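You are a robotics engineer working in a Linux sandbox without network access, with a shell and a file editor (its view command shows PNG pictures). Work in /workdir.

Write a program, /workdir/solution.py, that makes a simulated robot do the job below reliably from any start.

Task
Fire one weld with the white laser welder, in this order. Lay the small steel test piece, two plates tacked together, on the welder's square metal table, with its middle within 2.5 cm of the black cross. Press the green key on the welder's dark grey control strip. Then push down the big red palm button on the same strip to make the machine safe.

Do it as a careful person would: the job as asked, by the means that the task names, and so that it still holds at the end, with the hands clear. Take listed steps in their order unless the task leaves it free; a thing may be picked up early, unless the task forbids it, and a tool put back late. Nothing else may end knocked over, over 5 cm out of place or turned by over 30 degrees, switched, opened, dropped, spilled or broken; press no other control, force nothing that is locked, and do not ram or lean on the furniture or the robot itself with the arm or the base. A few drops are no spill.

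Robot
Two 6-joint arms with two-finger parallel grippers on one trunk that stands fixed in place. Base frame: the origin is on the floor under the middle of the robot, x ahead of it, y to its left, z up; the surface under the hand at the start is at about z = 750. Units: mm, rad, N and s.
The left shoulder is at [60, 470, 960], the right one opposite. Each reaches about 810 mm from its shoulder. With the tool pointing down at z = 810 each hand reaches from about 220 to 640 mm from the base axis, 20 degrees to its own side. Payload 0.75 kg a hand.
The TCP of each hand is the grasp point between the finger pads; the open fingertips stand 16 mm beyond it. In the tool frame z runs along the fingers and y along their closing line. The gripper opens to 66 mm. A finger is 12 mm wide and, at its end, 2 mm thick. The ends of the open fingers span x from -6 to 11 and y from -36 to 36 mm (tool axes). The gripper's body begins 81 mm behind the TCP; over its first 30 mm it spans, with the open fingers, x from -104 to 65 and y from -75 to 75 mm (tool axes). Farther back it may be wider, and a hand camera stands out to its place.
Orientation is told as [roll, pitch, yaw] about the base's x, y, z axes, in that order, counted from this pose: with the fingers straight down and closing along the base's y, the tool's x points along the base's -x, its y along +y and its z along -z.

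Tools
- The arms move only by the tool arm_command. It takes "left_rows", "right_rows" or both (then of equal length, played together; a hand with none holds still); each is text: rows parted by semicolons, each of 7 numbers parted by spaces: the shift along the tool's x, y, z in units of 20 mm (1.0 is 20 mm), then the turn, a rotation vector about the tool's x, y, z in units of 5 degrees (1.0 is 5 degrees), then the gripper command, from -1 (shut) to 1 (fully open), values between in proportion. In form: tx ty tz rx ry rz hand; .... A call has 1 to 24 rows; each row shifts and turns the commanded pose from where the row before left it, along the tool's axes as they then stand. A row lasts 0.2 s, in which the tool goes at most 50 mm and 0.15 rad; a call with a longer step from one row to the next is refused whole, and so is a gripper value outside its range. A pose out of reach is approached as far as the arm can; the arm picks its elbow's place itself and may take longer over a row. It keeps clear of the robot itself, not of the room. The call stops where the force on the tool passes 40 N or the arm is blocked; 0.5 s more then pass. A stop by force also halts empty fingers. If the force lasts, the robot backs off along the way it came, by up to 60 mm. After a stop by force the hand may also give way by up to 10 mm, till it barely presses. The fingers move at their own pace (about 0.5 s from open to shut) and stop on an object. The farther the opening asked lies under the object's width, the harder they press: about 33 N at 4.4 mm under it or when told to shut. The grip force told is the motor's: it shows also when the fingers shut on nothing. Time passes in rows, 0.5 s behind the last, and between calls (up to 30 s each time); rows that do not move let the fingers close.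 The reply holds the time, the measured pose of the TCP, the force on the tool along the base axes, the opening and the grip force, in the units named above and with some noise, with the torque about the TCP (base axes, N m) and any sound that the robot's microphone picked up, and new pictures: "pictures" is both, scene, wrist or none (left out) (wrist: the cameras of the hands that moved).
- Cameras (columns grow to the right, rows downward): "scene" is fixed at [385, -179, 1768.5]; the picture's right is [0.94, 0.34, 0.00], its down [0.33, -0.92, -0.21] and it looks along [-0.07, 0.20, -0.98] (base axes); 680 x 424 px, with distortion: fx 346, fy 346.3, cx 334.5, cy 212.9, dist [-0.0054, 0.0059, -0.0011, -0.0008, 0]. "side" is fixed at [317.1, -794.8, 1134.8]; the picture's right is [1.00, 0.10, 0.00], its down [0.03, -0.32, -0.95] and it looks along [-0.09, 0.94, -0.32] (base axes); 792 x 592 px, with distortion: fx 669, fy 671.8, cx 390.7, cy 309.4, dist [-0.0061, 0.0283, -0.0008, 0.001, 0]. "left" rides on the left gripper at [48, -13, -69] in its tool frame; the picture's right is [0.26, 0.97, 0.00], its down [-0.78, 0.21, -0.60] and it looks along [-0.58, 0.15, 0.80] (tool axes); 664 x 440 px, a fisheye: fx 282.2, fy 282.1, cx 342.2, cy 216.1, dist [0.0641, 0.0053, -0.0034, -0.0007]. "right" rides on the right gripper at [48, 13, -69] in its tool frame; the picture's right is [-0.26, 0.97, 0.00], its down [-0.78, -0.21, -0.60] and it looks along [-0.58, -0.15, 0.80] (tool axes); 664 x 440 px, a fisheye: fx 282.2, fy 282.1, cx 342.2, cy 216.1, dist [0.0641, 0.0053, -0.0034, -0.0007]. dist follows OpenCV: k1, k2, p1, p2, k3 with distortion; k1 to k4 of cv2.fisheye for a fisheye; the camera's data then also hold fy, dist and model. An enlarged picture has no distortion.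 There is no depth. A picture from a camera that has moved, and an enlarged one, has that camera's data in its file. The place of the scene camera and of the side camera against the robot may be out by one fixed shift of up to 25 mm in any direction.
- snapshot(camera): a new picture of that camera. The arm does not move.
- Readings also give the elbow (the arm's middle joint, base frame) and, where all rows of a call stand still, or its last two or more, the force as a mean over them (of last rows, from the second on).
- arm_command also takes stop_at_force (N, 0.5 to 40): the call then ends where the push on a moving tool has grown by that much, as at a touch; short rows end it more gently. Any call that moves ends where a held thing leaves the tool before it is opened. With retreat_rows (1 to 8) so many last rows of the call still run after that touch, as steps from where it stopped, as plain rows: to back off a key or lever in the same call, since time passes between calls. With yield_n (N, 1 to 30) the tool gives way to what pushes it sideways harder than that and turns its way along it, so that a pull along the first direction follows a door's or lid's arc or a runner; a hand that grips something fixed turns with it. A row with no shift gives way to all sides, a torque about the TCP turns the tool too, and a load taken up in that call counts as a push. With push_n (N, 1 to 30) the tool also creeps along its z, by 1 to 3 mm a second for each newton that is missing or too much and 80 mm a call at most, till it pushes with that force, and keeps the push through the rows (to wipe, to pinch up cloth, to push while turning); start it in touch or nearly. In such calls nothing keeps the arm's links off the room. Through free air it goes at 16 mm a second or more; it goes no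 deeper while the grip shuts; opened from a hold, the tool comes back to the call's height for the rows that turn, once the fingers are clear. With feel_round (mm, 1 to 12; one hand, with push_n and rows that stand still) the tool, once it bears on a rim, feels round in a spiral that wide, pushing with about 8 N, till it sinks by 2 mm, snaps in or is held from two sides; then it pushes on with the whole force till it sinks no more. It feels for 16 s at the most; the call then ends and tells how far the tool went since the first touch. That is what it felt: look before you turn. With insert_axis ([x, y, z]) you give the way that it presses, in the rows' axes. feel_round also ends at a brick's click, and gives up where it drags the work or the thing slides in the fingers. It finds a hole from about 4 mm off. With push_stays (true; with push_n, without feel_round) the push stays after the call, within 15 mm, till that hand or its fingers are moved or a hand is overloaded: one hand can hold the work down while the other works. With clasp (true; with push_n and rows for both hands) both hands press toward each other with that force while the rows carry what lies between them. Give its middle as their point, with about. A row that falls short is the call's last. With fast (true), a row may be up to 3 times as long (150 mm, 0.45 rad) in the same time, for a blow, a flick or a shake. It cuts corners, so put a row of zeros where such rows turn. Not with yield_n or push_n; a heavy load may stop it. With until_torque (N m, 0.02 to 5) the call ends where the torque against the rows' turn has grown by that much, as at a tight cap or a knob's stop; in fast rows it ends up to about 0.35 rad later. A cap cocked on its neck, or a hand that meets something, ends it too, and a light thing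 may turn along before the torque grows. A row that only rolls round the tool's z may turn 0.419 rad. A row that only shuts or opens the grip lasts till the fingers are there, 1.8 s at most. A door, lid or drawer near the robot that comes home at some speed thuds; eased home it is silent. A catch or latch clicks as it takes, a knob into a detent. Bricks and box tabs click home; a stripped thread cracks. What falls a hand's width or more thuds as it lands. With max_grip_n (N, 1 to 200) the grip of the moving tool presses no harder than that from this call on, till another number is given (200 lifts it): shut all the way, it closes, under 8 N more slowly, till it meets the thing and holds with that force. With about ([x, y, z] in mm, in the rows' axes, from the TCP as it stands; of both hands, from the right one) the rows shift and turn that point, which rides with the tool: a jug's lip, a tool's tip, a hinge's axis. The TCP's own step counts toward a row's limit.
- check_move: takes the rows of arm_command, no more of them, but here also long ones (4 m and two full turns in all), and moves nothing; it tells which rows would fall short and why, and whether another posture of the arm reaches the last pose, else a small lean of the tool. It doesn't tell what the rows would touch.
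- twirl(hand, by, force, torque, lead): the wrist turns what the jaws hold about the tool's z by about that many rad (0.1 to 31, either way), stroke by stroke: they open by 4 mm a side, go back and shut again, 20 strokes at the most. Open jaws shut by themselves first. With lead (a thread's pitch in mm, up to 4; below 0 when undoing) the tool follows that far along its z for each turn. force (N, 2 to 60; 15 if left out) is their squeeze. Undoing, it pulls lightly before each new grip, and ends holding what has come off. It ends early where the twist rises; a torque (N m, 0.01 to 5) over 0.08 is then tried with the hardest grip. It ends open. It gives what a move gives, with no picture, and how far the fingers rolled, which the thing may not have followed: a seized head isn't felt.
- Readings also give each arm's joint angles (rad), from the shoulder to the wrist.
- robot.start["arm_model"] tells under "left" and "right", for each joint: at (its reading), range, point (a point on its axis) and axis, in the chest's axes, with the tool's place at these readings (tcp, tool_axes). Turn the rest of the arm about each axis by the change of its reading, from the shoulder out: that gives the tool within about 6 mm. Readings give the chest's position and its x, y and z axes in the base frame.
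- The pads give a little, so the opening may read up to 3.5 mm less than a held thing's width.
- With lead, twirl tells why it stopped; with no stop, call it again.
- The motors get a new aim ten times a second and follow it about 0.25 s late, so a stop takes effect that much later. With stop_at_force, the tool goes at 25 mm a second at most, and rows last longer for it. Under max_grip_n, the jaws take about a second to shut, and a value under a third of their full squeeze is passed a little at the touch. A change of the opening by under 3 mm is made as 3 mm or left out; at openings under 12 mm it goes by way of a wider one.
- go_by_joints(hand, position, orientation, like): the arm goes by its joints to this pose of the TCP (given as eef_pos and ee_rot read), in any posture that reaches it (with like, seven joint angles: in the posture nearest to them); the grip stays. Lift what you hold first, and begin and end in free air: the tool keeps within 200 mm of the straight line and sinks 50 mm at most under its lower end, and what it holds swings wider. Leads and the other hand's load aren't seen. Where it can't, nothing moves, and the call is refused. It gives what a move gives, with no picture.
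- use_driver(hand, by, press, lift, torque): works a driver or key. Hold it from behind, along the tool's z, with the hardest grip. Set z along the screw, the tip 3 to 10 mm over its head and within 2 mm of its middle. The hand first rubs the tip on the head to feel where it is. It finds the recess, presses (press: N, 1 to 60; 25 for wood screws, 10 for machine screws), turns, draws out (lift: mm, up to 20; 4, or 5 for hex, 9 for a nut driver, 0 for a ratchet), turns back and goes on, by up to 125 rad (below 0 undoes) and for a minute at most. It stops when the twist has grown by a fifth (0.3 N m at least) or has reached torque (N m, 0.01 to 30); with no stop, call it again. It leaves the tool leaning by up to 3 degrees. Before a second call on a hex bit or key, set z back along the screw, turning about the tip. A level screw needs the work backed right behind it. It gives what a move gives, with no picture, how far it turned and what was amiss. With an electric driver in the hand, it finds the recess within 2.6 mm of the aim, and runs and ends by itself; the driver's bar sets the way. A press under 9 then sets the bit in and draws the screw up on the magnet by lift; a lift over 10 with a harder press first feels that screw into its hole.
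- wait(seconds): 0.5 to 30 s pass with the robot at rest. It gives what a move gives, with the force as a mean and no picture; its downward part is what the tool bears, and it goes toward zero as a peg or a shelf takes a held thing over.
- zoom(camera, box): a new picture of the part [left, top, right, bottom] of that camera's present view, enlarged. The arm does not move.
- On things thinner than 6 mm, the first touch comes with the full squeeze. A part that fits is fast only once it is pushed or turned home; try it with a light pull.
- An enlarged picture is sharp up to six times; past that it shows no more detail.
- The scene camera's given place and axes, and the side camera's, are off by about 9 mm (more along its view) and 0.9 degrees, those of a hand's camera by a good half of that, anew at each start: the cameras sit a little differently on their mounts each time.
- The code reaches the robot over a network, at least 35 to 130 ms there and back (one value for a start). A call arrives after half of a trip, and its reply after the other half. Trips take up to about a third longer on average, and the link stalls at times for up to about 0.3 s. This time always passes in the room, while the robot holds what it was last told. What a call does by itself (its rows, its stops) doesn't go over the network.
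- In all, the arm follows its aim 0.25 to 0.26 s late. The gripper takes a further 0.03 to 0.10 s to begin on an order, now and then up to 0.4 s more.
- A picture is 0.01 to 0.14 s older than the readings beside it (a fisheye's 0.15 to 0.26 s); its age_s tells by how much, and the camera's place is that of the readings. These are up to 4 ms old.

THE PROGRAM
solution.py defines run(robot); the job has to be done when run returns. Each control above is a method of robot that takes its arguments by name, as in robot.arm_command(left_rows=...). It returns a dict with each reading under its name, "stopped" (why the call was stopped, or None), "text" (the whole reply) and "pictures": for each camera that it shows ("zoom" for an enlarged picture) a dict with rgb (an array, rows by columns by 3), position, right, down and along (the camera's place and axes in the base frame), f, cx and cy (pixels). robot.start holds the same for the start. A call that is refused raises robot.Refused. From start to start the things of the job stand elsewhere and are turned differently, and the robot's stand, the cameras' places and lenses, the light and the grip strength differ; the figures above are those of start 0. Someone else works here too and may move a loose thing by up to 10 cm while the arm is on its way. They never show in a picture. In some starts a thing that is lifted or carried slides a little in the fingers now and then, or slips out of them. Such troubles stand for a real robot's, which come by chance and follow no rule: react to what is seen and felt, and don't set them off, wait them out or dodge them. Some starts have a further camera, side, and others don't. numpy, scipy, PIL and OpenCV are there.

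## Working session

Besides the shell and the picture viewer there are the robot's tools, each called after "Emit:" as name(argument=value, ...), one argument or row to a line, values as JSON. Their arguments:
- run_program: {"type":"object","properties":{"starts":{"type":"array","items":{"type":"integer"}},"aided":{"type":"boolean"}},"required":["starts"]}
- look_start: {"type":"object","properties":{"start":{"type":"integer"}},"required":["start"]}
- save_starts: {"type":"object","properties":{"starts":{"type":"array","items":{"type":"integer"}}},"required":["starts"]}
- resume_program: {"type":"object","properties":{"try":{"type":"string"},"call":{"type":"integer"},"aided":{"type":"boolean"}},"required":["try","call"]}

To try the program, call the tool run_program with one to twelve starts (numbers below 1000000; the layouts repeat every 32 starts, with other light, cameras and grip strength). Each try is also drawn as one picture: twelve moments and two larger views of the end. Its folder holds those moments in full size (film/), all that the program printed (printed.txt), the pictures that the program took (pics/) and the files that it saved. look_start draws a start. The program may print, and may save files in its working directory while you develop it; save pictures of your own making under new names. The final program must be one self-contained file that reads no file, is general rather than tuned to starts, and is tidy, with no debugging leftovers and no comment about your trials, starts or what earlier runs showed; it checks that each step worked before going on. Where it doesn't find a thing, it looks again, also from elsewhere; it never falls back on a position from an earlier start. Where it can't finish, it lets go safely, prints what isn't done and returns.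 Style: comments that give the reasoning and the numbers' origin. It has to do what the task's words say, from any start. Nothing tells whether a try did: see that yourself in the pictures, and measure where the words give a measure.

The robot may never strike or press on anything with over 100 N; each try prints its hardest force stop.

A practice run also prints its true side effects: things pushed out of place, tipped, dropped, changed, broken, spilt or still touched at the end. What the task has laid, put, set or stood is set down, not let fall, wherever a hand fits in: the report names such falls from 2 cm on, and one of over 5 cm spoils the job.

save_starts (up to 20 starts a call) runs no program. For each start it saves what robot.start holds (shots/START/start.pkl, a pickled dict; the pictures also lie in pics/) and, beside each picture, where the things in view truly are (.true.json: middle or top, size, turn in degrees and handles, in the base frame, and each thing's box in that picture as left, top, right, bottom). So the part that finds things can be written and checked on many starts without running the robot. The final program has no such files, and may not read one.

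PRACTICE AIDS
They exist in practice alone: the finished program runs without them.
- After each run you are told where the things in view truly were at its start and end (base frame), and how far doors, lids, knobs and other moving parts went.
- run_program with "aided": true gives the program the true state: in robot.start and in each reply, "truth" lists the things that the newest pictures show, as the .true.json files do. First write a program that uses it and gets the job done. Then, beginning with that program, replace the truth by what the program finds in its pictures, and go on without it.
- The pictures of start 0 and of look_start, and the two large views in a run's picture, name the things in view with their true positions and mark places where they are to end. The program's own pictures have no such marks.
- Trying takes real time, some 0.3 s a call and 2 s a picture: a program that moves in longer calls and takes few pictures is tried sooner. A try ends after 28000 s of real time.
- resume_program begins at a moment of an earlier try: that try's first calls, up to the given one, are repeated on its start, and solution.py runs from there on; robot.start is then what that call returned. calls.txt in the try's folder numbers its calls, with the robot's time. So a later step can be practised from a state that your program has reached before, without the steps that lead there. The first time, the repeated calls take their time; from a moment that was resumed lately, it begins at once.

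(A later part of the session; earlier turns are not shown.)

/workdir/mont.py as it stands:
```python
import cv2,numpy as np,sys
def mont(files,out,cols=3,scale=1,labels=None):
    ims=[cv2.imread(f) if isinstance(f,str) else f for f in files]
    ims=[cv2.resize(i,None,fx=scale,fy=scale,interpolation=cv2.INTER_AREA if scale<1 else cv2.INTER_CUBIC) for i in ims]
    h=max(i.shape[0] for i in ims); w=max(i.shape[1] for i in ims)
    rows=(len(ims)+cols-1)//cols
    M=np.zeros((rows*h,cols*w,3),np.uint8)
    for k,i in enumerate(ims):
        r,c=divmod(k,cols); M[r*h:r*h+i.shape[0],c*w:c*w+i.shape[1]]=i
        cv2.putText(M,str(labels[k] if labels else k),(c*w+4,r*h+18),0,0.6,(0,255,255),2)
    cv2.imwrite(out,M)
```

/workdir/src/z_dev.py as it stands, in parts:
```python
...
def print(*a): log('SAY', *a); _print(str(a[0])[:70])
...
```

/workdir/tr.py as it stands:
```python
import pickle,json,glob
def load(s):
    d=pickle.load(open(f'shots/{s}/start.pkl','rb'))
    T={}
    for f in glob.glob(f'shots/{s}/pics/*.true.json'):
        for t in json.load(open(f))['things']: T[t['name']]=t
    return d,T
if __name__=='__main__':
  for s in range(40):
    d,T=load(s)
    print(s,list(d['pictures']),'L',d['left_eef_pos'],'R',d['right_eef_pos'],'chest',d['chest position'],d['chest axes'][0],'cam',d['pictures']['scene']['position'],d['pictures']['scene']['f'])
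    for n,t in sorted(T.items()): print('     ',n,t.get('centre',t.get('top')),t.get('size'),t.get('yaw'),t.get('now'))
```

```bash
cd /workdir && cat src/c_view.py src/d0_welder.py src/d1_display.py src/d_find.py
```

```text
# ------------------------------------------------------------------ pictures
class View:
    """A picture with its lens, and its colour layers for outline fitting."""

    def __init__(self, picture):
        self.lens = picture
        self.given = pose(picture["position"], Rotation.from_matrix(
            np.c_[picture["right"], picture["down"], picture["along"]]).as_matrix())
        self.camera = None      # its pose in the welder's frame, once that is known
        self.shown = {}         # part -> (outline points in view, share of them found)
        rgb = cv2.GaussianBlur(picture["rgb"].astype(np.float32), (0, 0), 0.7)
        # The bright part of any view is white paint or steel: scaling by it takes
        # out exposure and colour cast.
        level = rgb.min(2)
        low, high = np.percentile(level, [75, 95])
        rgb /= np.median(rgb[(level >= low) & (level <= high)], axis=0) + 1
        r, g, b = rgb.transpose(2, 0, 1)
        self.grey = rgb.mean(2)
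        size = rgb.max(2) + 0.1
        self.layers = np.stack([-np.log(self.grey + 0.15), (b - np.maximum(r, g)) / size,
                                (g - np.maximum(r, b)) / size, (r - np.maximum(g, b)) / size,
                                (np.minimum(r, g) - b) / size])
        self.usable = np.zeros(level.shape, np.uint8)
        self.usable[2:-2, 2:-2] = 1
        if picture.get("model") == "fisheye":       # black outside the image circle
            v, u = np.indices(level.shape)
            half = level.shape[1] / 2
            self.usable[np.hypot(u - half, v - level.shape[0] / 2) > half - 6] = 0

    def pixels(self, camera, points):
        c = (np.asarray(points, float) - camera[:3, 3]) @ camera[:3, :3]
        lens, d = self.lens, self.lens.get("dist", np.zeros(5))
        if lens.get("model") == "fisheye":
            r = np.hypot(c[..., 0], c[..., 1]) + 1e-9
            t = np.minimum(np.arctan2(r, c[..., 2]), 1.7)
            k = t * np.polyval([d[3], d[2], d[1], d[0], 1], t * t) / r
            x, y = c[..., 0] * k, c[..., 1] * k
        else:
            depth = np.maximum(c[..., 2], 1.0)
            a, b = c[..., 0] / depth, c[..., 1] / depth
            r2 = a * a + b * b
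            k = np.polyval([d[4], d[1], d[0], 1], np.minimum(r2, 2))
            x = a * k + 2 * d[2] * a * b + d[3] * (r2 + 2 * a * a)
            y = b * k + d[2] * (r2 + 2 * b * b) + 2 * d[3] * a * b
        return np.stack([lens["cx"] + lens["f"] * x,
                         lens["cy"] + lens.get("fy", lens["f"]) * y], -1)

    def flatten(self, camera, image, plane, xs, ys):
        """An image of this view as it lies on a plane (rows: x), and where it is usable."""
        grid = np.stack([*np.meshgrid(xs, ys, indexing="ij"), np.zeros((len(xs), len(ys)))], -1)
        uv = self.pixels(camera, carry(plane, grid)).astype(np.float32)
        return cv2.remap(image, uv, None, cv2.INTER_LINEAR), self.sees(uv)

    def sees(self, uv):
        return ndimage.map_coordinates(self.usable, [uv[..., 1], uv[..., 0]], order=0) > 0

    def hide(self, camera, solid):
        """Leave out the pixels that a convex solid covers, and a rim round them."""
        points, _ = outline(solid, camera[:3, 3])
        shape = np.round(self.pixels(camera, points)).astype(np.int32)
        cv2.fillPoly(self.usable, [shape], 0)
        cv2.polylines(self.usable, [shape], True, 0, 9)


def outline(solid, eye):
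    """Points 0.5 mm apart round a convex solid as seen from eye, and their tangents."""
    ahead = np.clip(eye, solid.min(0), solid.max(0)) - eye
    if not ahead.any():
        ahead = solid.mean(0) - eye
    local = Rotation.align_vectors([UP], [ahead])[0].apply(solid - eye)
    flat = (local[:, :2] / np.maximum(local[:, 2:], 1e-3)).astype(np.float32)
    ring = solid[cv2.convexHull(flat, returnPoints=False)[:, 0]]
    points, tangents = [], []
    for a, b in zip(ring, np.roll(ring, -1, 0)):
        length = np.linalg.norm(b - a)
        count = int(2 * length) + 1
        points.append(a + (b - a) * ((np.arange(count) + 0.5) / count)[:, None])
        tangents.append(np.tile((b - a) / (length + 1e-9), (count, 1)))
    return np.vstack(points), np.vstack(tangents)


def behind_table(points, eye):
    rise = (TABLE - points[:, 2:]) / np.maximum(eye[2] - points[:, 2:], 1)
    crossing = (points + rise * (eye - points))[:, :2]
    return ((rise > 0) & (TABLE_LOW - 3 < crossing) & (crossing < TABLE_HIGH + 3)).all(1)


class Edges:
    """The outlines of some parts in one view, as points a few pixels apart."""

    def __init__(self, view, camera, parts):
        self.view = view
        found = []
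        for name, part in parts.items():
            points, tangents = outline(part.solid, camera[:3, 3])
            uv = view.pixels(camera, points)
            way = view.pixels(camera, points + 0.5 * tangents) - uv
            length = np.linalg.norm(way, axis=1) + 1e-9
            keep = np.diff(np.cumsum(length) // part.spacing, prepend=0) > 0
            keep &= view.sees(uv) & (points[:, 2] >= part.above)
            if name != "table" and "table" in parts:
                keep &= ~behind_table(points, camera[:3, 3])
            outward = np.c_[way[:, 1], -way[:, 0]] / length[:, None]
            found.append((points[keep], outward[keep], np.full(keep.sum(), part.layer),
                          np.full(keep.sum(), name)))
        self.points, self.outward, self.layer, self.part = map(np.concatenate, zip(*found))

    def contrast(self, uv, reach):
        """How much more of its part's colour lies inside each point than outside."""
        rows, columns = self.view.usable.shape
        total, usable = 0, 1
        for side in (1, -1):
            at = uv - side * reach * self.outward
            u, v = np.clip(at[..., 0], 0, columns - 1), np.clip(at[..., 1], 0, rows - 1)
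            total = total + side * ndimage.map_coordinates(
                self.view.layers, [np.broadcast_to(self.layer, u.shape), v, u],
                order=int(reach < 2))
            usable = usable & self.view.usable[v.astype(int), u.astype(int)]
        # The steel table may show lighter or darker than what lies behind it.
        return np.where(self.part == "table", np.abs(total), total) * usable

    def match(self, camera, reach):
        """The best edge within reach pixels of each point, and whether it is one."""
        uv = self.view.pixels(camera, self.points)
        offsets = np.arange(-reach, reach + 0.1, 0.25)
        strength = self.contrast(uv + offsets[:, None, None] * self.outward, 1.2)
        best = (strength * (1 - 0.5 * (offsets[:, None] / reach) ** 2)).argmax(0)
        return uv + offsets[best, None] * self.outward, strength.max(0) > 0.08


def refine(view, guess, spread, parts, step):
    """Pull the parts' outlines onto the picture's edges by moving the camera."""
    prior = np.linalg.inv(spread)
    for reach in (12, 8, 5, 3, 3):
        edges = Edges(view, guess @ nudge(step), parts)
        target, real = edges.match(guess @ nudge(step), reach)

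        def misses(s):
            uv = view.pixels(guess @ nudge(s), edges.points)
            return ((uv - target) * edges.outward).sum(1)

        # Near parts show the last half millimetre of the measured dimensions as pixels.
        distance = np.linalg.norm(edges.points - guess[:3, 3], axis=1)
        slack = np.hypot(1, 0.5 * view.lens["f"] / distance)
        slope = np.stack([misses(step + 1e-4 * e) - misses(step) for e in np.eye(6)], 1) / 1e-4
        for _ in range(4):
            miss = misses(step)
            # Neighbouring points err together, so each counts as good to 2 pixels only.
            weight = real / (1 + (3 * miss / reach / slack) ** 2) ** 2 / (2 * slack) ** 2
            knowledge = prior + slope.T @ (weight[:, None] * slope)
            step = step - np.linalg.solve(knowledge, slope.T @ (weight * miss) + prior @ step)
    on = real & (np.abs(misses(step)) < 1.4 * slack)
    shown = {name: ((edges.part == name).sum(), on[edges.part == name].mean())
             for name in set(edges.part)}
    return Fit(on.sum() - 0.5 * step @ prior @ step, step, np.linalg.inv(knowledge), shown,
               on.sum(), on.sum() / max(len(on), 1))


Fit = namedtuple("Fit", "merit step spread shown points share")


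def convincing(fit):
    """A right fit puts half or more of the outline points on edges, a wrong one a third."""
    return fit.points >= 30 and fit.share >= 0.42


def fit_camera(view, guess, spread, parts):
    """The step from a guessed camera pose (covariance: spread) to the true one.

    Poses drawn from the spread are ranked by coarse contrast, and the best are
    refined, since a single descent can catch on the wrong edge.
    """
    edges = Edges(view, guess, parts)
    steps = np.random.default_rng(0).multivariate_normal(np.zeros(6), 1.5 * spread, 1500)
    uv = np.array([view.pixels(guess @ nudge(s), edges.points) for s in steps])
    rank = np.argsort(-sum(np.clip(edges.contrast(uv, r), -0.3, 0.3).sum(1) for r in (5, 14)))
    fits = [refine(view, guess, spread, parts, s) for s in [np.zeros(6), *steps[rank[:7]]]]
    return max(fits, key=lambda fit: fit.merit)


# ------------------------------------------------------------------ finding the welder
def colour_spots(view):
    """(place on the welder, place in the base frame) of the key, the red button and the
    blue box: the best spots of their colour and size, at their height."""
    xs, ys = np.arange(100, 1000, 4.0), np.arange(-800, 800, 4.0)
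    for name in ("key", "red button", "blue box"):
        solid, layer = PARTS[name][:2]
        top = np.r_[solid.mean(0)[:2], solid[:, 2].max() - 3]
        flat, usable = view.flatten(view.given, view.layers[layer], pose(top * UP), xs, ys)
        flat, size = np.clip(flat - 0.1, 0, 0.3) * usable, np.ptp(solid[:, 0]) / 12
        response = ndimage.gaussian_filter(flat, size) - ndimage.gaussian_filter(flat, 2 * size)
        row, column = np.unravel_index(response.argmax(), response.shape)
        if response.max() > 0.02:
            yield complex(*top[:2]), complex(xs[row], ys[column])


def find_welder(views):
    """The welder's pose in the base frame, or None. Any two spots propose one; the
    proposals that most spots agree with are checked against the welder's outlines."""
    spots = np.array([spot for view in views for spot in colour_spots(view)]).reshape(-1, 2)
    proposals = []
    for (a, seen_a), (b, seen_b) in itertools.combinations(spots, 2):
        if a != b and abs(abs(seen_a - seen_b) - abs(a - b)) < 50:
            spin = np.exp(1j * np.angle((seen_a - seen_b) / (a - b)))
            origin = (seen_a + seen_b - spin * (a + b)) / 2
            votes = np.exp(-(np.abs(origin + spin * spots[:, 0] - spots[:, 1]) / 45) ** 2).sum()
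            proposals.append((votes, pose((origin.real, origin.imag, 0),
                                          turn("Z", np.angle(spin)))))
    for _, welder in sorted(proposals, key=lambda p: -p[0])[:4]:
        for view in views:
            if place_camera(view, welder):
                # The welder stands level: keep only the place and heading of its middle.
                seen, middle = view.given @ np.linalg.inv(view.camera), np.array([0, -350, BENCH])
                axes = turn("Z", np.arctan2(seen[1, 0], seen[0, 0]))
                return pose((carry(seen, middle) - axes @ middle) * (1, 1, 0), axes)
    return None


def place_camera(view, welder):
    """Find where a picture was taken from, given roughly where the welder stands."""
    guess = np.linalg.inv(welder) @ view.given
    fit = fit_camera(view, guess, np.diag([20.0] * 3 + [0.04, 0.04, 0.07]) ** 2, PARTS)
    if convincing(fit):
        view.camera, view.shown = guess @ nudge(fit.step), fit.shown
    return convincing(fit)


# ------------------------------------------------------------------ the display
def read_display(view):
    """The word on the welder's display, or None if it is none of the known ones."""
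    def shape(image):
        rows, columns = np.nonzero(image > 0.5 * image.max())
        word = image[rows.min():rows.max() + 1, columns.min():columns.max() + 1]
        word = cv2.resize(word.astype(np.float32), (96, 20), interpolation=cv2.INTER_AREA)
        return cv2.GaussianBlur(word, (0, 0), 1).ravel()

    # The letters are the only thing with red in it, on black inside a blue face.
    seen, _ = view.flatten(view.camera, view.lens["rgb"][..., 0] + 1.0, DISPLAY,
                           np.arange(-27, 27, 0.5), np.arange(-92, 92, 0.5))
    likeness = {None: 0.4}
    for word in WORDS:
        # This font's hyphen is far wider than the display's; its full stop fits.
        drawn = cv2.putText(np.zeros((100, 400), np.uint8), word.replace("-", "."), (10, 70),
                            cv2.FONT_HERSHEY_SIMPLEX, 2, 255, 7)
        likeness[word] = np.corrcoef(shape(seen), shape(drawn))[0, 1]
    return max(likeness, key=likeness.get)


# ------------------------------------------------------------------ the test piece
def piece_scores(flat, usable, places):
    """How well places (row, column, heading) in a 1 mm top view match the piece, up to 1.

    Steel mirrors the room, so it may be lighter or darker than what it lies on. What
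    always holds: a dark seam, plain plates beside it, and some edge all round.
    """
    cos, sin = np.cos(places[:, 2:]), np.sin(places[:, 2:])

    def at(along, across, image=flat):
        along, across = np.broadcast_arrays(along, across)
        return ndimage.map_coordinates(image, [places[:, :1] + cos * along - sin * across,
                                               places[:, 1:2] + sin * along + cos * across],
                                       order=1)

    def busy(values):
        swing = np.maximum(np.ptp(values, axis=0) - 0.015, 0)
        return swing / (swing + 0.08)

    across, along = np.linspace(-22, 22, 10), np.r_[-35:-6:7, 7:36:7].astype(float)
    depth = np.minimum(at(-6, across), at(6, across)) - at(0, across)
    seam = (depth / (np.abs(depth) + 0.1) * at(0, across, usable)).mean(1)
    rim = plain = 0
    for side in (-1, 1):
        rim += (busy([at(side * a, across) for a in (37.5, 39.7, 42)])
                * at(side * 40, across, usable)).mean(1) / 4
        rim += (busy([at(along, side * b) for b in (22.5, 24.7, 27)])
                * at(along, side * 25, usable)).mean(1) / 4
        plain += busy([at(side * a, 0.7 * across) for a in (26, 28, 30.5)]).mean(1) / 4
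        plain += busy([at(along, side * b) for b in (12, 14, 16.5)]).mean(1) / 4
    ends = np.array([-30.0, 30.0])
    overrun = np.maximum(np.minimum(at(-6, ends), at(6, ends)) - at(0, ends), 0)
    seam -= 0.5 * (overrun / (overrun + 0.2)).mean(1)
    return np.sqrt(np.maximum(seam, 0) * np.maximum(rim - plain, 0))


def match_piece(view, height, low, high):
    """(score, pose of the middle of its underside) for the best match at one height."""
    xs, ys = np.arange(low[0] - 50, high[0] + 50), np.arange(low[1] - 50, high[1] + 50)
    flat, usable = view.flatten(view.camera, -view.layers[DARK],
                                pose((height + PIECE[2] - 1) * UP), xs, ys)
    flat, usable = cv2.GaussianBlur(flat, (0, 0), 0.6), usable.astype(np.float32)
    lines = np.minimum(cv2.morphologyEx(flat, cv2.MORPH_BLACKHAT, np.ones((11, 11))), 0.25)
    # Candidates, at half size: thin dark lines of the seam's length, clear all round.
    lines = cv2.pyrDown(lines * usable)
    u, v = 2 * np.indices((37, 37)) - 36
    headings = np.radians(np.arange(0, 180, 7.5))
    responses = []
    for h in headings:
        a, b = np.abs(u * np.cos(h) + v * np.sin(h)), np.abs(v * np.cos(h) - u * np.sin(h))
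        seam = (a < 1.5) & (b < 25)
        clear = ((a > 7) & (a < 17) & (b < 19)) | ((a < 5) & (b > 29) & (b < 35))
        responses.append(cv2.filter2D(lines, -1, seam / seam.sum() - clear / clear.sum()))
    response, heading = np.max(responses, 0), headings[np.argmax(responses, 0)]
    peaks = np.argwhere((response == ndimage.maximum_filter(response, 7)) & (response > 0.03))
    best, where = 0.0, None
    for row, column in sorted(peaks, key=lambda p: -response[tuple(p)])[:25]:
        place = np.array([2 * row, 2 * column, heading[row, column]])
        for size in (2.0, 1.0, 0.4):
            steps = corners(range(-1, 2), range(-3, 4), range(-2, 3)) * (0.7, 1, 0.02) * size
            places = place + steps @ turn("Z", place[2]).T
            scores = piece_scores(flat, usable, places)
            place = places[scores.argmax()]
        middle = np.array([xs[0] + place[0], ys[0] + place[1], height])
        lying = height not in (BENCH, TABLE) or support(middle) == height
        if scores.max() > best and lying and np.all((low < middle[:2]) & (middle[:2] < high)):
            best, where = scores.max(), pose(middle, turn("Z", place[2]))
    return best, where


def find_piece(views):
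    """The piece's pose on the bench or the table, or None. In full view it scores 0.5
    to 0.85, other things less."""
    areas = (BENCH, (-170, -640), (330, 240)), (TABLE, TABLE_LOW, TABLE_HIGH)
    found = [match_piece(view, *area) for view in views for area in areas]
    return max([(0.5, None)] + found, key=lambda f: f[0])[1]


def confirm_piece(view, piece, within=10):
    """The piece's pose if it is about where it is thought to be, else None. A lower
    score will do here, for the fingers or the picture's border may cut it."""
    score, seen = match_piece(view, piece[2, 3], piece[:2, 3] - within, piece[:2, 3] + within)
    if score < 0.36 or abs(seen[:3, 0] @ piece[:3, 0]) < np.cos(0.02 * within):
        return None
    return seen if seen[:3, 0] @ piece[:3, 0] > 0 else seen @ pose(axes=turn("Z", np.pi))
```

```bash
cd /workdir && cat lib.py t4.py lg.sh m.py; ls; ls -d runs/* 2>/dev/null | tail -20
```

```text
import sys,time,glob
def rep(f,a,b):
    s=open(f).read(); assert a in s,(f,a); open(f,"w").write(s.replace(a,b))
for _f in sorted(glob.glob('/workdir/src/[a-y]*.py'),key=lambda f:f.replace('d0','d!')): exec(compile(open(_f).read(),_f,'exec'))
from tr import *; from mont import *
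np.set_printoptions(precision=1,suppress=True,linewidth=200)
class Fake:
    def __init__(s,d): s.start=d
def draw(v,cam=None,parts=None,piece=None):
    cam=v.camera if cam is None else cam; parts=parts or PARTS
    im=v.lens['rgb'][...,::-1].copy(); im[v.usable==0]=im[v.usable==0]//4*3+np.uint8([0,0,30])
    e=Edges(v,cam,parts); t,ok=e.match(cam,3); uv=v.pixels(cam,e.points); ok&=np.linalg.norm(t-uv,axis=1)<1.5
    for u,k in zip(uv,ok): cv2.circle(im,(int(u[0]+.5),int(u[1]+.5)),1,(0,255,0) if k else (0,0,255),-1)
    if piece is not None:
        for u in v.pixels(cam,outline(carry(piece,PIECE_SOLID[1::2]),cam[:3,3])[0][::8]): cv2.circle(im,(int(u[0]+.5),int(u[1]+.5)),1,(255,0,255),-1)
    return im
from lib import *
for s in map(int,sys.argv[1:]):
    d,T=load(s); o=np.array(T['laser welder table']['top'])*[1,1,0]; c=np.array(T['tacked steel coupon']['centre'])-o
    a=Arm(Fake(d),'left',pose(o),d); v=View(d['pictures']['left']); a.learn(v); sc=View(d['pictures']['scene']); place_camera(sc,pose(o))
    t=time.time(); F=find_piece([x for x in (v,sc) if x.shown]); t0=time.time()-t
    P=pose((c[0],c[1],750),turn('Z',np.pi/2))
    t=time.time(); p=plan_move(a,P,EASY); k='grip'
    if p is None: p=plan_rake(a,P); p=Plan(p[0],p); k='RAKE'
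    G=P@p.hold
    print(s,None if F is None else round(apart(F,P),1),k,G[:3,2],'lean %.0f off %.0f'%(np.degrees(np.arcsin(-G[2,0])),carry(p.hold,TIPS)[0]),len(p.way),np.round(a.clearance(a.joints(G),750,66 if k=='grip' else 40)),'el %.2f t %.1f %.1f'%(a.joints(G)[2],t0,time.time()-t))
#!/bin/bash
# lg.sh run from to
grep -v "^  File\|^    [a-z_]\|^ *~\|^ *\^" runs/$1/log.txt | sed -n "${2:-1},${3:-999}p" | sed "s/creep<touch_down/td/; s/\[('weld key', /key /; s/), ('emergency stop', / red /; s/follow<//; s/creep<//; s/  */ /g; s/\[ /[/g; s/tips //" | grep -v " look<" | cut -c1-150
import sys,glob
from mont import *
r=sys.argv[1]; ks=sys.argv[2:]
fs=[f'runs/{r}/look{int(k):02d}.jpg' for k in ks] or sorted(glob.glob(f'runs/{r}/look*.jpg'))
mont(fs,'v/m.png',2 if len(fs)<=4 else 3,1 if len(fs)<=4 else .75,[f[-6:-4] for f in fs])
an.py
an0.pkl
an18.pkl
an2.py
an3.py
ba.py
build.py
cam.py
ed.py
f.txt
fit0.py
geo.py
kin.py
lg.sh
lib.py
m.py
mont.py
o0.txt
o1.txt
old_gather.py
pics
runs
shots
solution.py
src
start0
t1.py
t2.py
t3.py
t4.py
t5.py
t6.py
t7.py
tc.py
tr.py
v
w.txt
runs/004_start15
runs/004_start17
runs/004_start18
runs/004_start27
runs/004_start30
runs/004_start7
runs/005_start0
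runs/006_start2
runs/006_start9
runs/007_start2
runs/007_start9
runs/008_start0
runs/008_start11
runs/008_start7
runs/009_start11
runs/009_start7
runs/010_start12
runs/010_start15
runs/010_start28
runs/010_start30
```

```bash
cd /workdir && cat tr.py && ls shots | tr '\n' ' ' && cat > t8.py <<'E'
from lib import *
for s in range(32):
    d,T=load(s); o=np.array(T['laser welder table']['top'])*[1,1,0]; c=np.array(T['tacked steel coupon']['centre'])
    sh=np.array(d['chest position'])+d['arm_model']['left']['point'][1]
    print(s,o[:2],c[:2],(c-o)[:2],T['tacked steel coupon'].get('yaw'),'sh',sh,'dL %.0f dR %.0f'%(np.hypot(*(c-sh)[:2]),np.hypot(*(c-sh*[1,-1,1])[:2])))
E
python3 t8.py
```

```text
import pickle,json,glob
def load(s):
    d=pickle.load(open(f'shots/{s}/start.pkl','rb'))
    T={}
    for f in glob.glob(f'shots/{s}/pics/*.true.json'):
        for t in json.load(open(f))['things']: T[t['name']]=t
    return d,T
if __name__=='__main__':
  for s in range(40):
    d,T=load(s)
    print(s,list(d['pictures']),'L',d['left_eef_pos'],'R',d['right_eef_pos'],'chest',d['chest position'],d['chest axes'][0],'cam',d['pictures']['scene']['position'],d['pictures']['scene']['f'])
    for n,t in sorted(T.items()): print('     ',n,t.get('centre',t.get('top')),t.get('size'),t.get('yaw'),t.get('now'))
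0 1 10 11 12 13 14 15 16 17 18 19 2 20 21 22 23 24 25 26 27 28 29 3 30 31 32 33 34 35 36 37 38 39 4 5 6 7 8 9 0 [470. 350.] [447.  22.] [ -23. -328.] -90.0 sh [ 59.9 470.1 960.1] dL 592 dR 626
1 [420. 350.] [573.  90.] [ 153. -260.] -90.0 sh [ 59.9 470.1 959.9] dL 639 dR 760
2 [470. 350.] [450. 105.] [ -20. -245.] -90.0 sh [ 60.  470.1 959.9] dL 534 dR 695
3 [420. 400.] [452.  20.] [  32. -380.] -90.0 sh [ 60.1 470.  960. ] dL 597 dR 627
4 [420. 350.] [397.  58.] [ -23. -292.] -90.0 sh [ 60.  470.1 960.1] dL 532 dR 626
5 [370. 300.] [493.  30.] [ 123. -270.] -90.0 sh [ 59.9 470.1 960.1] dL 617 dR 662
6 [420. 350.] [456.  37.] [  36. -313.] -90.0 sh [ 60.  470.1 960. ] dL 587 dR 643
7 [470. 350.] [456. 132.] [ -14. -218.] -90.0 sh [ 60.1 470.  959.9] dL 521 dR 721
8 [420. 350.] [458.  42.] [  38. -308.] -90.0 sh [ 59.9 470.1 960. ] dL 585 dR 649
9 [420. 350.] [509.  21.] [  89. -329.] -90.0 sh [ 59.8 470.1 960.1] dL 635 dR 666
10 [370. 400.] [377.  19.] [   7. -381.] -90.0 sh [ 59.9 470.  959.9] dL 551 dR 583
11 [370. 300.] [470. -57.] [ 100. -357.] -90.0 sh [ 59.8 470.1 960. ] dL 668 dR 582
12 [420. 300.] [565.  41.] [ 145. -259.] -90.0 sh [ 60.3 470.  960. ] dL 662 dR 718
13 [470. 350.] [529.  75.] [  59. -275.] -90.0 sh [ 59.8 470.1 960.1] dL 613 dR 719
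14 [420. 350.] [539.  88.] [ 119. -262.] -90.0 sh [ 60. 470. 960.] dL 613 dR 735
15 [420. 300.] [509.  94.] [  89. -206.] -90.0 sh [ 60.1 469.8 960. ] dL 585 dR 721
16 [420. 400.] [476.  64.] [  56. -336.] -90.0 sh [ 59.8 470.2 959.9] dL 582 dR 677
17 [370. 350.] [429. 141.] [  59. -209.] -90.0 sh [ 59.9 470.  960.2] dL 494 dR 714
18 [520. 350.] [413. 108.] [-107. -242.] -90.0 sh [ 60.2 470.1 960. ] dL 506 dR 677
19 [470. 350.] [507.  67.] [  37. -283.] -90.0 sh [ 60.  470.1 960. ] dL 602 dR 699
20 [420. 300.] [425. -10.] [   5. -310.] -90.0 sh [ 60.  469.9 960.1] dL 603 dR 587
21 [420. 300.] [527.  48.] [ 107. -252.] -90.0 sh [ 60.  470.1 960. ] dL 629 dR 698
22 [420. 300.] [417.  32.] [  -3. -268.] -90.0 sh [ 60.  470.  959.7] dL 565 dR 616
23 [370. 300.] [370.  82.] [   0. -218.] -90.0 sh [ 60.  470.1 960.1] dL 497 dR 633
24 [420. 400.] [444. 165.] [  24. -235.] -90.0 sh [ 59.9 470.  959.7] dL 490 dR 742
25 [470. 350.] [431.  86.] [ -39. -264.] -90.0 sh [ 59.8 470.1 960. ] dL 534 dR 669
26 [420. 400.] [387.  70.] [ -33. -330.] -90.0 sh [ 60.  469.8 959.9] dL 516 dR 631
27 [420. 350.] [355. 149.] [ -65. -201.] -90.0 sh [ 59.9 469.9 960. ] dL 436 dR 686
28 [420. 350.] [571. 137.] [ 151. -213.] -90.0 sh [ 60.2 470.1 959.9] dL 610 dR 793
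29 [470. 300.] [378.  83.] [ -92. -217.] -90.0 sh [ 60.1 470.  960. ] dL 501 dR 638
30 [420. 300.] [494. -55.] [  74. -355.] -90.0 sh [ 60.2 470.  959.9] dL 681 dR 600
31 [370. 350.] [442. -17.] [  72. -367.] -90.0 sh [ 60.1 470.1 960. ] dL 619 dR 593
```

```bash
cd /workdir && ./lg.sh 010_start12 | grep -n "TRUTH\|RAKE\|PLAN\|SAY" | cut -c1-110 | uniq -f1 | head -30; echo; ./lg.sh 010_start28 | sed -n 1,140p | cut -c1-125
```

```text
5: TRUTH [145. -259. 754.] -90.0 key -0.0 red 0.0)]
13: PLAN none
14: RAKE (([0.6, -0.2, -0.8]), -0.64, 17)
18: TRUTH [145. -259. 754.] -90.0 key -0.0 red 0.0)]
21:SAY Trying again: the piece is not where it was
23: TRUTH [145. -259. 754.] -90.0 key -0.0 red 0.0)]
35: PLAN none
36: RAKE (([0.6, -0.2, -0.8]), -0.64, 17)
39: TRUTH [145. -259. 754.] -90.0 key -0.0 red 0.0)]
42:SAY Trying again: the piece is not where it was
44: TRUTH [145. -259. 754.] -90.0 key -0.0 red 0.0)]
50: TRUTH [188. -214. 754.] -89.0 key -0.0 red 0.0)]
58: PLAN none
59: RAKE (([0.6, -0.2, -0.8]), -0.64, 17)
62: TRUTH [188. -214. 754.] -89.0 key -0.0 red 0.0)]
65:SAY Trying again: the piece is not where it was
67: TRUTH [188. -214. 754.] -89.0 key -0.0 red 0.0)]
81: PLAN none
82: RAKE (([0.6, -0.2, -0.8]), -0.64, 17)
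85: TRUTH [188. -214. 754.] -89.0 key -0.0 red 0.0)]
88:SAY Trying again: the piece is not where it was
90: TRUTH [188. -214. 754.] -89.0 key -0.0 red 0.0)]
104: PLAN none
105: RAKE (([0.6, -0.2, -0.8]), -0.64, 17)
108: TRUTH [188. -214. 754.] -89.0 key -0.0 red 0.0)]
111:SAY Trying again: the piece is not where it was
113: TRUTH [188. -214. 754.] -89.0 key -0.0 red 0.0)]
127: PLAN none
128: RAKE (([0.6, -0.2, -0.8]), -0.64, 17)
131: TRUTH [188. -214. 754.] -89.0 key -0.0 red 0.0)]

0 t 0.0 r __init__<get_bearings [-127.5 -540.3 1105.3] lead [0 0 0 0 0 0] F [-0.7, -0.9, 0.0] w 66.0 
 LOOK 0 True 253 0.97 [-3.4 -16.6 2. ] [0.1 3.2 0.4] [-131.8 -556.9 1107.6]
1 t 3.0 r take_command<follow [-131.4 -556.6 1107.2] lead [1 -4 3 0 -2 1] F [-0.2, -0.7, 4.7] w 66.0 
2 t 6.0 r travel [-110.2 -669.7 918. ] lead [-1 -28 3 -4 -2 2] F [11.1, 9.6, 1.0] w 66.0 
 TRUTH [151. -213. 754.] -90.0 key -0.0 red 0.0)]
 LOOK 1 True 287 0.97 [-3. 0.8 -0.6] [0.1 -0.1 0.1] [-113.2 -668.9 917.4]
3 t 0.0 l __init__<get_bearings [-137.7 -266.6 1063.1] lead [0 0 0 0 0 0] F [-0.3, 0.6, 0.4] w 66.0 
 LOOK 2 True 245 0.88 [-14.1 9.6 1.7] [-0.1 2.3 -0.6] [-152.4 -257. 1064.9]
 match scene 0.74 (([150.6, -212. , 750. ]), 90.0)
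 match 2 0.53 (([153., -212., 750.]), 90.0)
 PIECE (([150.6, -212. , 750. ]), 90.0)
 PLAN none
 RAKE (([0.4, -0. , -0.9]), 0.41, 17)
4 t 13.4 l take_command<set_grip [-152.2 -257.6 1063.4] lead [0 -4 0 1 1 0] F [-0.3, -0.4, 4.3] w 66.0 
5 t 15.2 l set_grip<rake [-152.3 -257.4 1062.3] lead [0 -5 -1 0 0 0] F [-2.5, 5.5, -1.9] w 40.0 
6 t 20.8 l travel [104.3 -261.2 803.1] lead [145 59 -138 51 -64 687] F [-18.2, 18.0, 2.7] w 40.0 
7 t 22.7 l travel [190.5 -210.8 810.3] lead [2 -9 -12 2 -6 -1] F [-22.0, 16.5, 2.4] w 40.0 
 TRUTH [70. -244. 754.] -90.0 key -0.0 red 0.0)]
 LOOK 4 True 37 1.00 [2.1 -0. -0.4] [0.1 -0.5 -0.4] [192.5 -210.8 809.8]
 UNCONFIRMED 4
SAY Trying again: the piece is not where it was
9 t 26.0 l set_grip<let_go [193.1 -210.6 809.6] lead [1 -9 -14 1 -2 0] F [-24.3, 17.9, 2.5] w 66.0 
 TRUTH [70. -244. 754.] -90.0 key -0.0 red 0.0)]
 LOOK 5 True 49 0.90 [1.7 2.7 2.7] [0.2 0.2 -0.3] [194.9 -207.8 812.4]
 TRUTH [70. -244. 754.] -90.0 key -0.0 red 0.0)]
 match 5 0.72 (([68.4, -243.4, 750. ]), 90.5)
 match scene 0.47 (([67.5, -244.8, 750. ]), 91.8)
 match scene 0.49 (([-113.4, 14.6, 790. ]), 147.5)
 PIECE (([68.4, -243.4, 750. ]), 90.5)
 PLAN lean -24.0 z [0. -0.4 -0.9] off 0.0 spin 30.0 via [-120. 0.] el 1.36 [22. 28.]
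12 t 37.2 l travel [102.2 -286.7 814.1] lead [178 -137 210 -533 98 -2077] F [-17.3, 15.2, 2.3] w 66.0 
13 t 42.6 l travel [78.3 -252.6 800.6] lead [53 -88 75 -172 36 -641] F [19.6, -14.7, -6.0] w 66.0 
14 t 45.7 l travel [66. -241.6 808. ] lead [2 -46 -5 -2 0 -4] F [4.7, -4.8, -8.7] w 66.0 
 TRUTH [70. -244. 754.] -90.0 key -0.0 red 0.0)]
 LOOK 7 True 107 0.95 [1.8 2.1 -2.1] [-0.6 0.4 -0.3] [67.7 -239.5 806. ]
 match 7 0.71 (([69.8, -241.4, 750. ]), 90.7)
16 t 49.4 l travel [69.7 -240.4 776.3] lead [-5 -9 5 1 -8 -1] F [6.4, -3.1, 5.3] w 66.0 
 TRUTH [70. -244. 754.] -90.0 key -0.0 red 0.0)]
 LOOK 8 True 78 1.00 [0.1 -0.2 -0.2] [-0. -0. -0.] [69.8 -240.6 776.1]
 match 8 0.70 (([68.8, -241.2, 750. ]), 92.8)
18 t 52.1 l trim [67.5 -241.5 767.6] lead [-3 -14 -4 6 4 -11] F [8.1, -4.4, 1.7] w 66.0 
19 t 53.1 l trim [67.9 -240.2 768.9] lead [3 -18 -12 -5 0 0] F [-14.8, 7.7, 0.4] w 66.0 
20 t 54.1 l sink [69.6 -241.9 762.9] lead [5 -7 -8 -7 4 3] F [-8.1, 3.9, 4.0] w 66.0 
21 t 55.1 l sink [69.8 -242.1 760.9] lead [5 -3 -5 -3 3 3] F [2.7, -2.2, 5.4] w 66.0 
22 t 56.1 l sink [68.6 -240.5 755.1] lead [3 -9 -8 3 4 1] F [-10.6, 5.3, 3.8] w 66.0 
23 t 57.0 l sink [68.2 -240.1 754. ] lead [-3 -2 -10 -6 -8 10] F [-16.5, 12.0, 7.8] w 65.8 
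24 t 58.0 l sink [68.6 -241. 754.2] lead [-4 3 -12 -6 -15 1] F [-20.0, 14.5, 12.3] w 66.0 
25 t 59.0 l bear<sink [68.7 -241. 754.2] lead [-4 9 -7 -2 -14 1] F [-19.0, 15.8, 15.8] w 66.0 
 TOUCH 2.1 miss [0. 0.2] [-0.1 0. 0.6]
26 t 59.8 l set_grip<pick_and_place [66.4 -242.7 754.1] lead [-2 6 -2 5 -25 -2] F [4.5, -3.7, 3.1] w 55.1 stops so far: 1, th
SAY Trying again: stopped in row 1 (left hand): the force on the tool passed its limit at 40 N (the readings are from after t
27 t 61.6 l set_grip<let_go [65.8 -242.8 754. ] lead [1 1 -1 -3 0 0] F [-0.7, 0.4, 3.4] w 65.1 stops so far: 1, the hardest a
28 t 62.9 l glide [70.1 -245. 790.5] lead [2 -22 -13 2 13 -3] F [5.6, -5.0, -8.2] w 66.0 stops so far: 1, the hardest at 40 N
 TRUTH [67. -245. 754.] -89.0 key -0.0 red 0.0)]
 LOOK 9 True 83 0.98 [0. 0. 0.] [-0.1 0. -0. ] [70.1 -245. 790.5]
 TRUTH [67. -245. 754.] -89.0 key -0.0 red 0.0)]
 match 9 0.71 (([67. , -241.6, 750. ]), 90.7)
 match scene 0.51 (([68.6, -244. , 750. ]), 86.8)
 PIECE (([67. , -241.6, 750. ]), 90.7)
 PLAN lean -24.0 z [0. -0.4 -0.9] off 0.0 spin 30.0 via [-120. 0.] el 1.38 [22. 26.]
31 t 71.8 l travel [69.1 -241.9 820.8] lead [1 -21 -22 1 12 -4] F [-2.3, 1.4, -7.6] w 66.0 stops so far: 1, the hardest at 40
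 TRUTH [67. -245. 754.] -89.0 key -0.0 red 0.0)]
 LOOK 11 True 118 0.97 [0. 0.7 -0.5] [-0. 0. -0.] [69.5 -241.7 822.2]
 match 11 0.71 (([67. , -241.3, 750. ]), 91.1)
33 t 75.4 l travel [71.7 -242.7 789.6] lead [-3 18 -1 -5 6 5] F [4.6, -3.3, 5.4] w 66.0 stops so far: 1, the hardest at 40 N
 TRUTH [67. -245. 754.] -89.0 key -0.0 red 0.0)]
 LOOK 12 True 82 0.96 [-0.1 -0. 0.1] [0. -0. 0.] [71.5 -242.7 789.7]
 match 12 0.69 (([67. , -242.4, 750. ]), 91.1)
35 t 77.8 l trim [66.7 -241.5 768.8] lead [-2 18 -15 -11 3 7] F [-15.2, 11.0, 5.0] w 66.0 stops so far: 1, the hardest at 40 
36 t 78.8 l sink [67.5 -244. 763.4] lead [3 18 -16 -5 6 3] F [-16.4, 9.9, 4.4] w 66.0 stops so far: 1, the hardest at 40 N
37 t 79.8 l sink [67.6 -242.8 759.2] lead [3 16 -13 3 6 1] F [-14.5, 9.3, 4.6] w 66.0 stops so far: 1, the hardest at 40 N
38 t 80.8 l sink [68.5 -242.4 756.5] lead [0 14 0 -1 2 -1] F [-1.9, 0.2, 4.6] w 66.0 stops so far: 1, the hardest at 40 N
39 t 81.7 l sink [68.3 -242.8 755.4] lead [-1 17 2 -5 4 1] F [3.9, -0.6, 5.1] w 66.0 stops so far: 1, the hardest at 40 N
40 t 82.7 l sink [68. -242.9 754. ] lead [1 18 1 -2 7 0] F [2.9, -1.8, 5.5] w 66.0 stops so far: 1, the hardest at 40 N
41 t 83.7 l sink [67.9 -243. 753.9] lead [-1 22 2 3 6 2] F [6.5, -3.1, 7.1] w 66.0 stops so far: 1, the hardest at 40 N
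42 t 84.7 l bear<sink [68. -242.9 753.9] lead [-2 28 6 7 8 4] F [6.9, -3.9, 10.6] w 66.0 stops so far: 1, the hardest at 40 N
 TOUCH 1.8 miss [0.9 -0.5] [0.2 0.2 -0.2]
43 t 86.4 l set_grip<pick_and_place [64.5 -243.2 753.5] lead [1 29 4 6 -2 2] F [5.9, -2.9, 13.7] w 49.8 stops so far: 1, the 
44 t 88.4 l glide [72.9 -245.5 793.5] lead [3 -24 -13 -1 8 0] F [3.6, -2.3, -0.8] w 0.0 stops so far: 1, the hardest at 40 N|
SAY Trying again: stopped in row 5 (left hand): the held thing left the tool; the commanded pose is now the measured one
45 t 90.3 l set_grip<let_go [72.9 -245.7 793.5] lead [0 -1 2 0 -2 -3] F [3.2, -1.9, 0.0] w 66.0 stops so far: 1, the hardest 
 TRUTH [71. -245. 754.] -88.0 key -0.0 red 0.0)]
 LOOK 13 True 84 0.98 [0.1 -0. -0.1] [0. 0. 0.] [72.9 -245.8 793.4]
 TRUTH [71. -245. 754.] -88.0 key -0.0 red 0.0)]
 match 13 0.70 (([72. , -241.6, 750. ]), 94.1)
 match scene 0.47 (([71.6, -243.7, 750. ]), 88.9)
 match scene 0.31 (([23.6, -159.9, 790. ]), 96.9)
 PIECE (([72. , -241.6, 750. ]), 94.1)
 PLAN lean -24.0 z [0. -0.4 -0.9] off 0.0 spin 30.0 via [-120. 0.] el 1.38 [22. 23.]
48 t 98.4 l travel [74.6 -244.3 822.2] lead [1 -26 -11 8 4 -8] F [-0.2, -0.9, -8.1] w 66.0 stops so far: 1, the hardest at 40
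 TRUTH [71. -245. 754.] -88.0 key -0.0 red 0.0)]
 LOOK 15 True 124 0.95 [-0. 0.5 -0.3] [-0. 0.1 -0.1] [74.6 -243.9 821.9]
 match 15 0.72 (([71.9, -241.2, 750. ]), 93.4)
50 t 101.9 l travel [74.9 -243.2 788.7] lead [2 14 2 -1 -2 7] F [-2.0, 0.1, 4.6] w 66.0 stops so far: 1, the hardest at 40 N
 TRUTH [71. -245. 754.] -88.0 key -0.0 red 0.0)]
 LOOK 16 True 81 1.00 [-0.1 -0.2 -0.1] [-0. -0. 0.] [74.8 -243.4 788.6]
 match 16 0.69 (([72. , -241.6, 750. ]), 94.1)
52 t 104.7 l trim [72.6 -241.9 770.9] lead [-2 16 2 -1 0 -2] F [4.6, -2.6, 5.6] w 66.0 stops so far: 1, the hardest at 40 N
53 t 105.7 l sink [70.9 -241.3 763.7] lead [0 15 4 -8 -6 8] F [0.5, 0.8, 5.1] w 66.0 stops so far: 1, the hardest at 40 N
54 t 106.7 l sink [71.2 -242.7 759.4] lead [3 13 7 -5 -10 4] F [-0.2, 0.4, 5.2] w 66.0 stops so far: 1, the hardest at 40 N
55 t 107.6 l sink [74.1 -242.3 758. ] lead [4 15 6 -6 1 9] F [5.6, -3.8, 4.1] w 66.0 stops so far: 1, the hardest at 40 N
56 t 108.6 l sink [71.8 -241.6 754.6] lead [3 13 1 1 2 2] F [-8.5, 4.5, 3.9] w 66.0 stops so far: 1, the hardest at 40 N
57 t 109.6 l sink [71.3 -241.2 753.2] lead [-4 15 -4 5 -8 -1] F [-10.8, 8.8, 6.8] w 66.0 stops so far: 1, the hardest at 40 N
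58 t 110.5 l sink [71.6 -241.6 753.3] lead [-4 20 -4 4 -16 1] F [-14.7, 11.8, 11.9] w 66.0 stops so far: 1, the hardest at 40
59 t 111.5 l bear<sink [71.8 -241.5 753.1] lead [-3 27 -2 3 -10 10] F [-8.5, 8.7, 15.7] w 66.0 stops so far: 1, the hardest a
 TOUCH 1.1 miss [-0.2 0.1] [0. -0.1 -0.1]
60 t 113.3 l set_grip<pick_and_place [69.9 -243.1 753.1] lead [1 27 -1 5 -13 6] F [-14.5, 11.7, 15.5] w 49.8 stops so far: 1,
61 t 114.8 l glide [74.9 -243.5 785.8] lead [1 -40 -4 0 -5 -1] F [-3.2, 1.7, -11.7] w 49.8 stops so far: 1, the hardest at 40
62 t 115.8 l trim [75.5 -243.6 785.8] lead [-1 -3 4 -4 -7 1] F [6.3, -4.5, -1.1] w 49.8 stops so far: 1, the hardest at 40 N
63 t 116.8 l trim [75.2 -243.3 784.1] lead [-2 8 5 -2 -1 1] F [6.5, -2.9, 3.0] w 49.8 stops so far: 1, the hardest at 40 N
64 t 117.8 l trim [70.3 -240.3 775.7] lead [-2 8 2 -3 -3 4] F [-6.6, 3.5, 1.7] w 49.8 stops so far: 1, the hardest at 40 N
65 t 123.2 l glide [-46.3 -80.2 823.9] lead [258 38 -63 13 44 65] F [13.7, -7.8, -8.3] w 49.8 stops so far: 1, the hardest at
66 t 125.9 l glide [4.7 -3.7 828. ] lead [3 14 -13 25 -2 -19] F [-14.0, 0.8, -1.1] w 49.8 stops so far: 1, the hardest at 40 
 TRUTH [6. -8. 830.] -57.0 key -0.0 red 0.0)]
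 LOOK 17 True 131 0.67 [0.8 -3.6 1.7] [0.1 -0.1 0.1] [5.5 -7.3 829.6]
 match 17 0.54 (([2.9, -9.1, 825.9]), 123.4)
68 t 128.7 l sink [2.8 3.8 816.7] lead [9 13 2 18 3 -10] F [1.2, -1.2, 2.8] w 49.8 stops so far: 1, the hardest at 40 N
69 t 129.7 l sink [3.1 4.4 809.4] lead [9 14 4 9 -3 2] F [3.8, -0.7, 3.7] w 49.8 stops so far: 1, the hardest at 40 N
70 t 130.6 l sink [2.3 3.9 803.8] lead [5 14 2 29 -3 -21] F [3.7, -1.0, 4.5] w 49.8 stops so far: 1, the hardest at 40 N
71 t 131.6 l sink [-0.1 4.6 798.3] lead [-1 11 0 29 -9 -22] F [-1.0, 1.6, 3.8] w 49.8 stops so far: 1, the hardest at 40 N
72 t 132.6 l sink [3.1 2.4 798. ] lead [4 13 1 22 -10 -15] F [0.7, -0.5, 3.5] w 49.8 stops so far: 1, the hardest at 40 N
73 t 133.6 l bear<sink [1.4 3.1 795. ] lead [3 12 0 28 -5 -25] F [-4.5, -0.6, 1.6] w 49.8 stops so far: 1, the hardest at 40 
74 t 134.5 l sink [1.3 4.5 794. ] lead [5 16 -7 27 -9 -21] F [-12.3, 2.2, 5.0] w 49.8 stops so far: 1, the hardest at 40 N
75 t 135.7 l sink [2.9 3.9 793.9] lead [4 20 -7 14 -15 -6] F [-14.2, 3.5, 11.5] w 49.8 stops so far: 1, the hardest at 40 N
76 t 136.7 l bear<sink [4.8 3.5 794.1] lead [3 23 -3 37 -8 -26] F [-3.6, 1.3, 12.2] w 49.8 stops so far: 1, the hardest at 40
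 TOUCH 1.9 miss [2.8 -1.7] [0.2 1. -0.2]
77 t 138.4 l set_grip<pick_and_place [7.7 6.7 794.4] lead [-2 23 -1 32 2 -11] F [-7.7, 2.7, 7.2] w 65.3 stops so far: 1, the 
78 t 140.0 l glide [10.1 3.9 829.2] lead [-1 -18 -12 29 2 -26] F [-2.4, -0.8, -10.9] w 65.8 stops so far: 1, the hardest at 4
79 t 142.0 l glide [-47.4 -3. 828. ] lead [-4 -10 3 33 -7 -32] F [13.1, -0.4, -4.4] w 65.8 stops so far: 1, the hardest at 40
80 t 147.4 l park_and_check [-218.1 -8.7 928.7] lead [-22 -36 -22 39 60 94] F [1.8, 0.2, -11.3] w 65.8 stops so far: 1, the h
81 t 148.6 l park_and_check [-221.4 -0.7 937.3] lead [-3 -2 -13 2 10 9] F [2.0, -0.1, -10.2] w 65.8 stops so far: 1, the hard
 TRUTH [5. 3. 794.] -57.0 key -0.0 red 0.0)]
 LOOK 18 True 79 0.77 [-0.1 -3.2 1.6] [0.2 -0.2 0.1] [-221.5 -4. 938.9]
 TRUTH [5. 3. 794.] -57.0 key -0.0 red 0.0)]
 match 18 0.70 (([5.1, 3.5, 790. ]), 122.8)
 match scene 0.62 (([4.6, 2.5, 790. ]), 121.8)
84 t 153.0 r set_grip<fire_weld [-113.1 -669.1 917.3] lead [-3 -27 2 -1 -1 1] F [-2.2, -3.1, -1.6] w 0.0 stops so far: 1, the
85 t 157.8 r travel [-29.7 -469.2 933.9] lead [5 -25 -2 -6 -5 2] F [-13.8, -16.6, -5.2] w 0.0 stops so far: 1, the hardest at
 TRUTH [5. 3. 794.] -57.0 key -0.0 red 0.0)]
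 LOOK 20 True 141 1.00 [-0.5 -0.1 0. ] [-0.2 -0.2 -0. ] [-30.2 -469.2 934. ]
```

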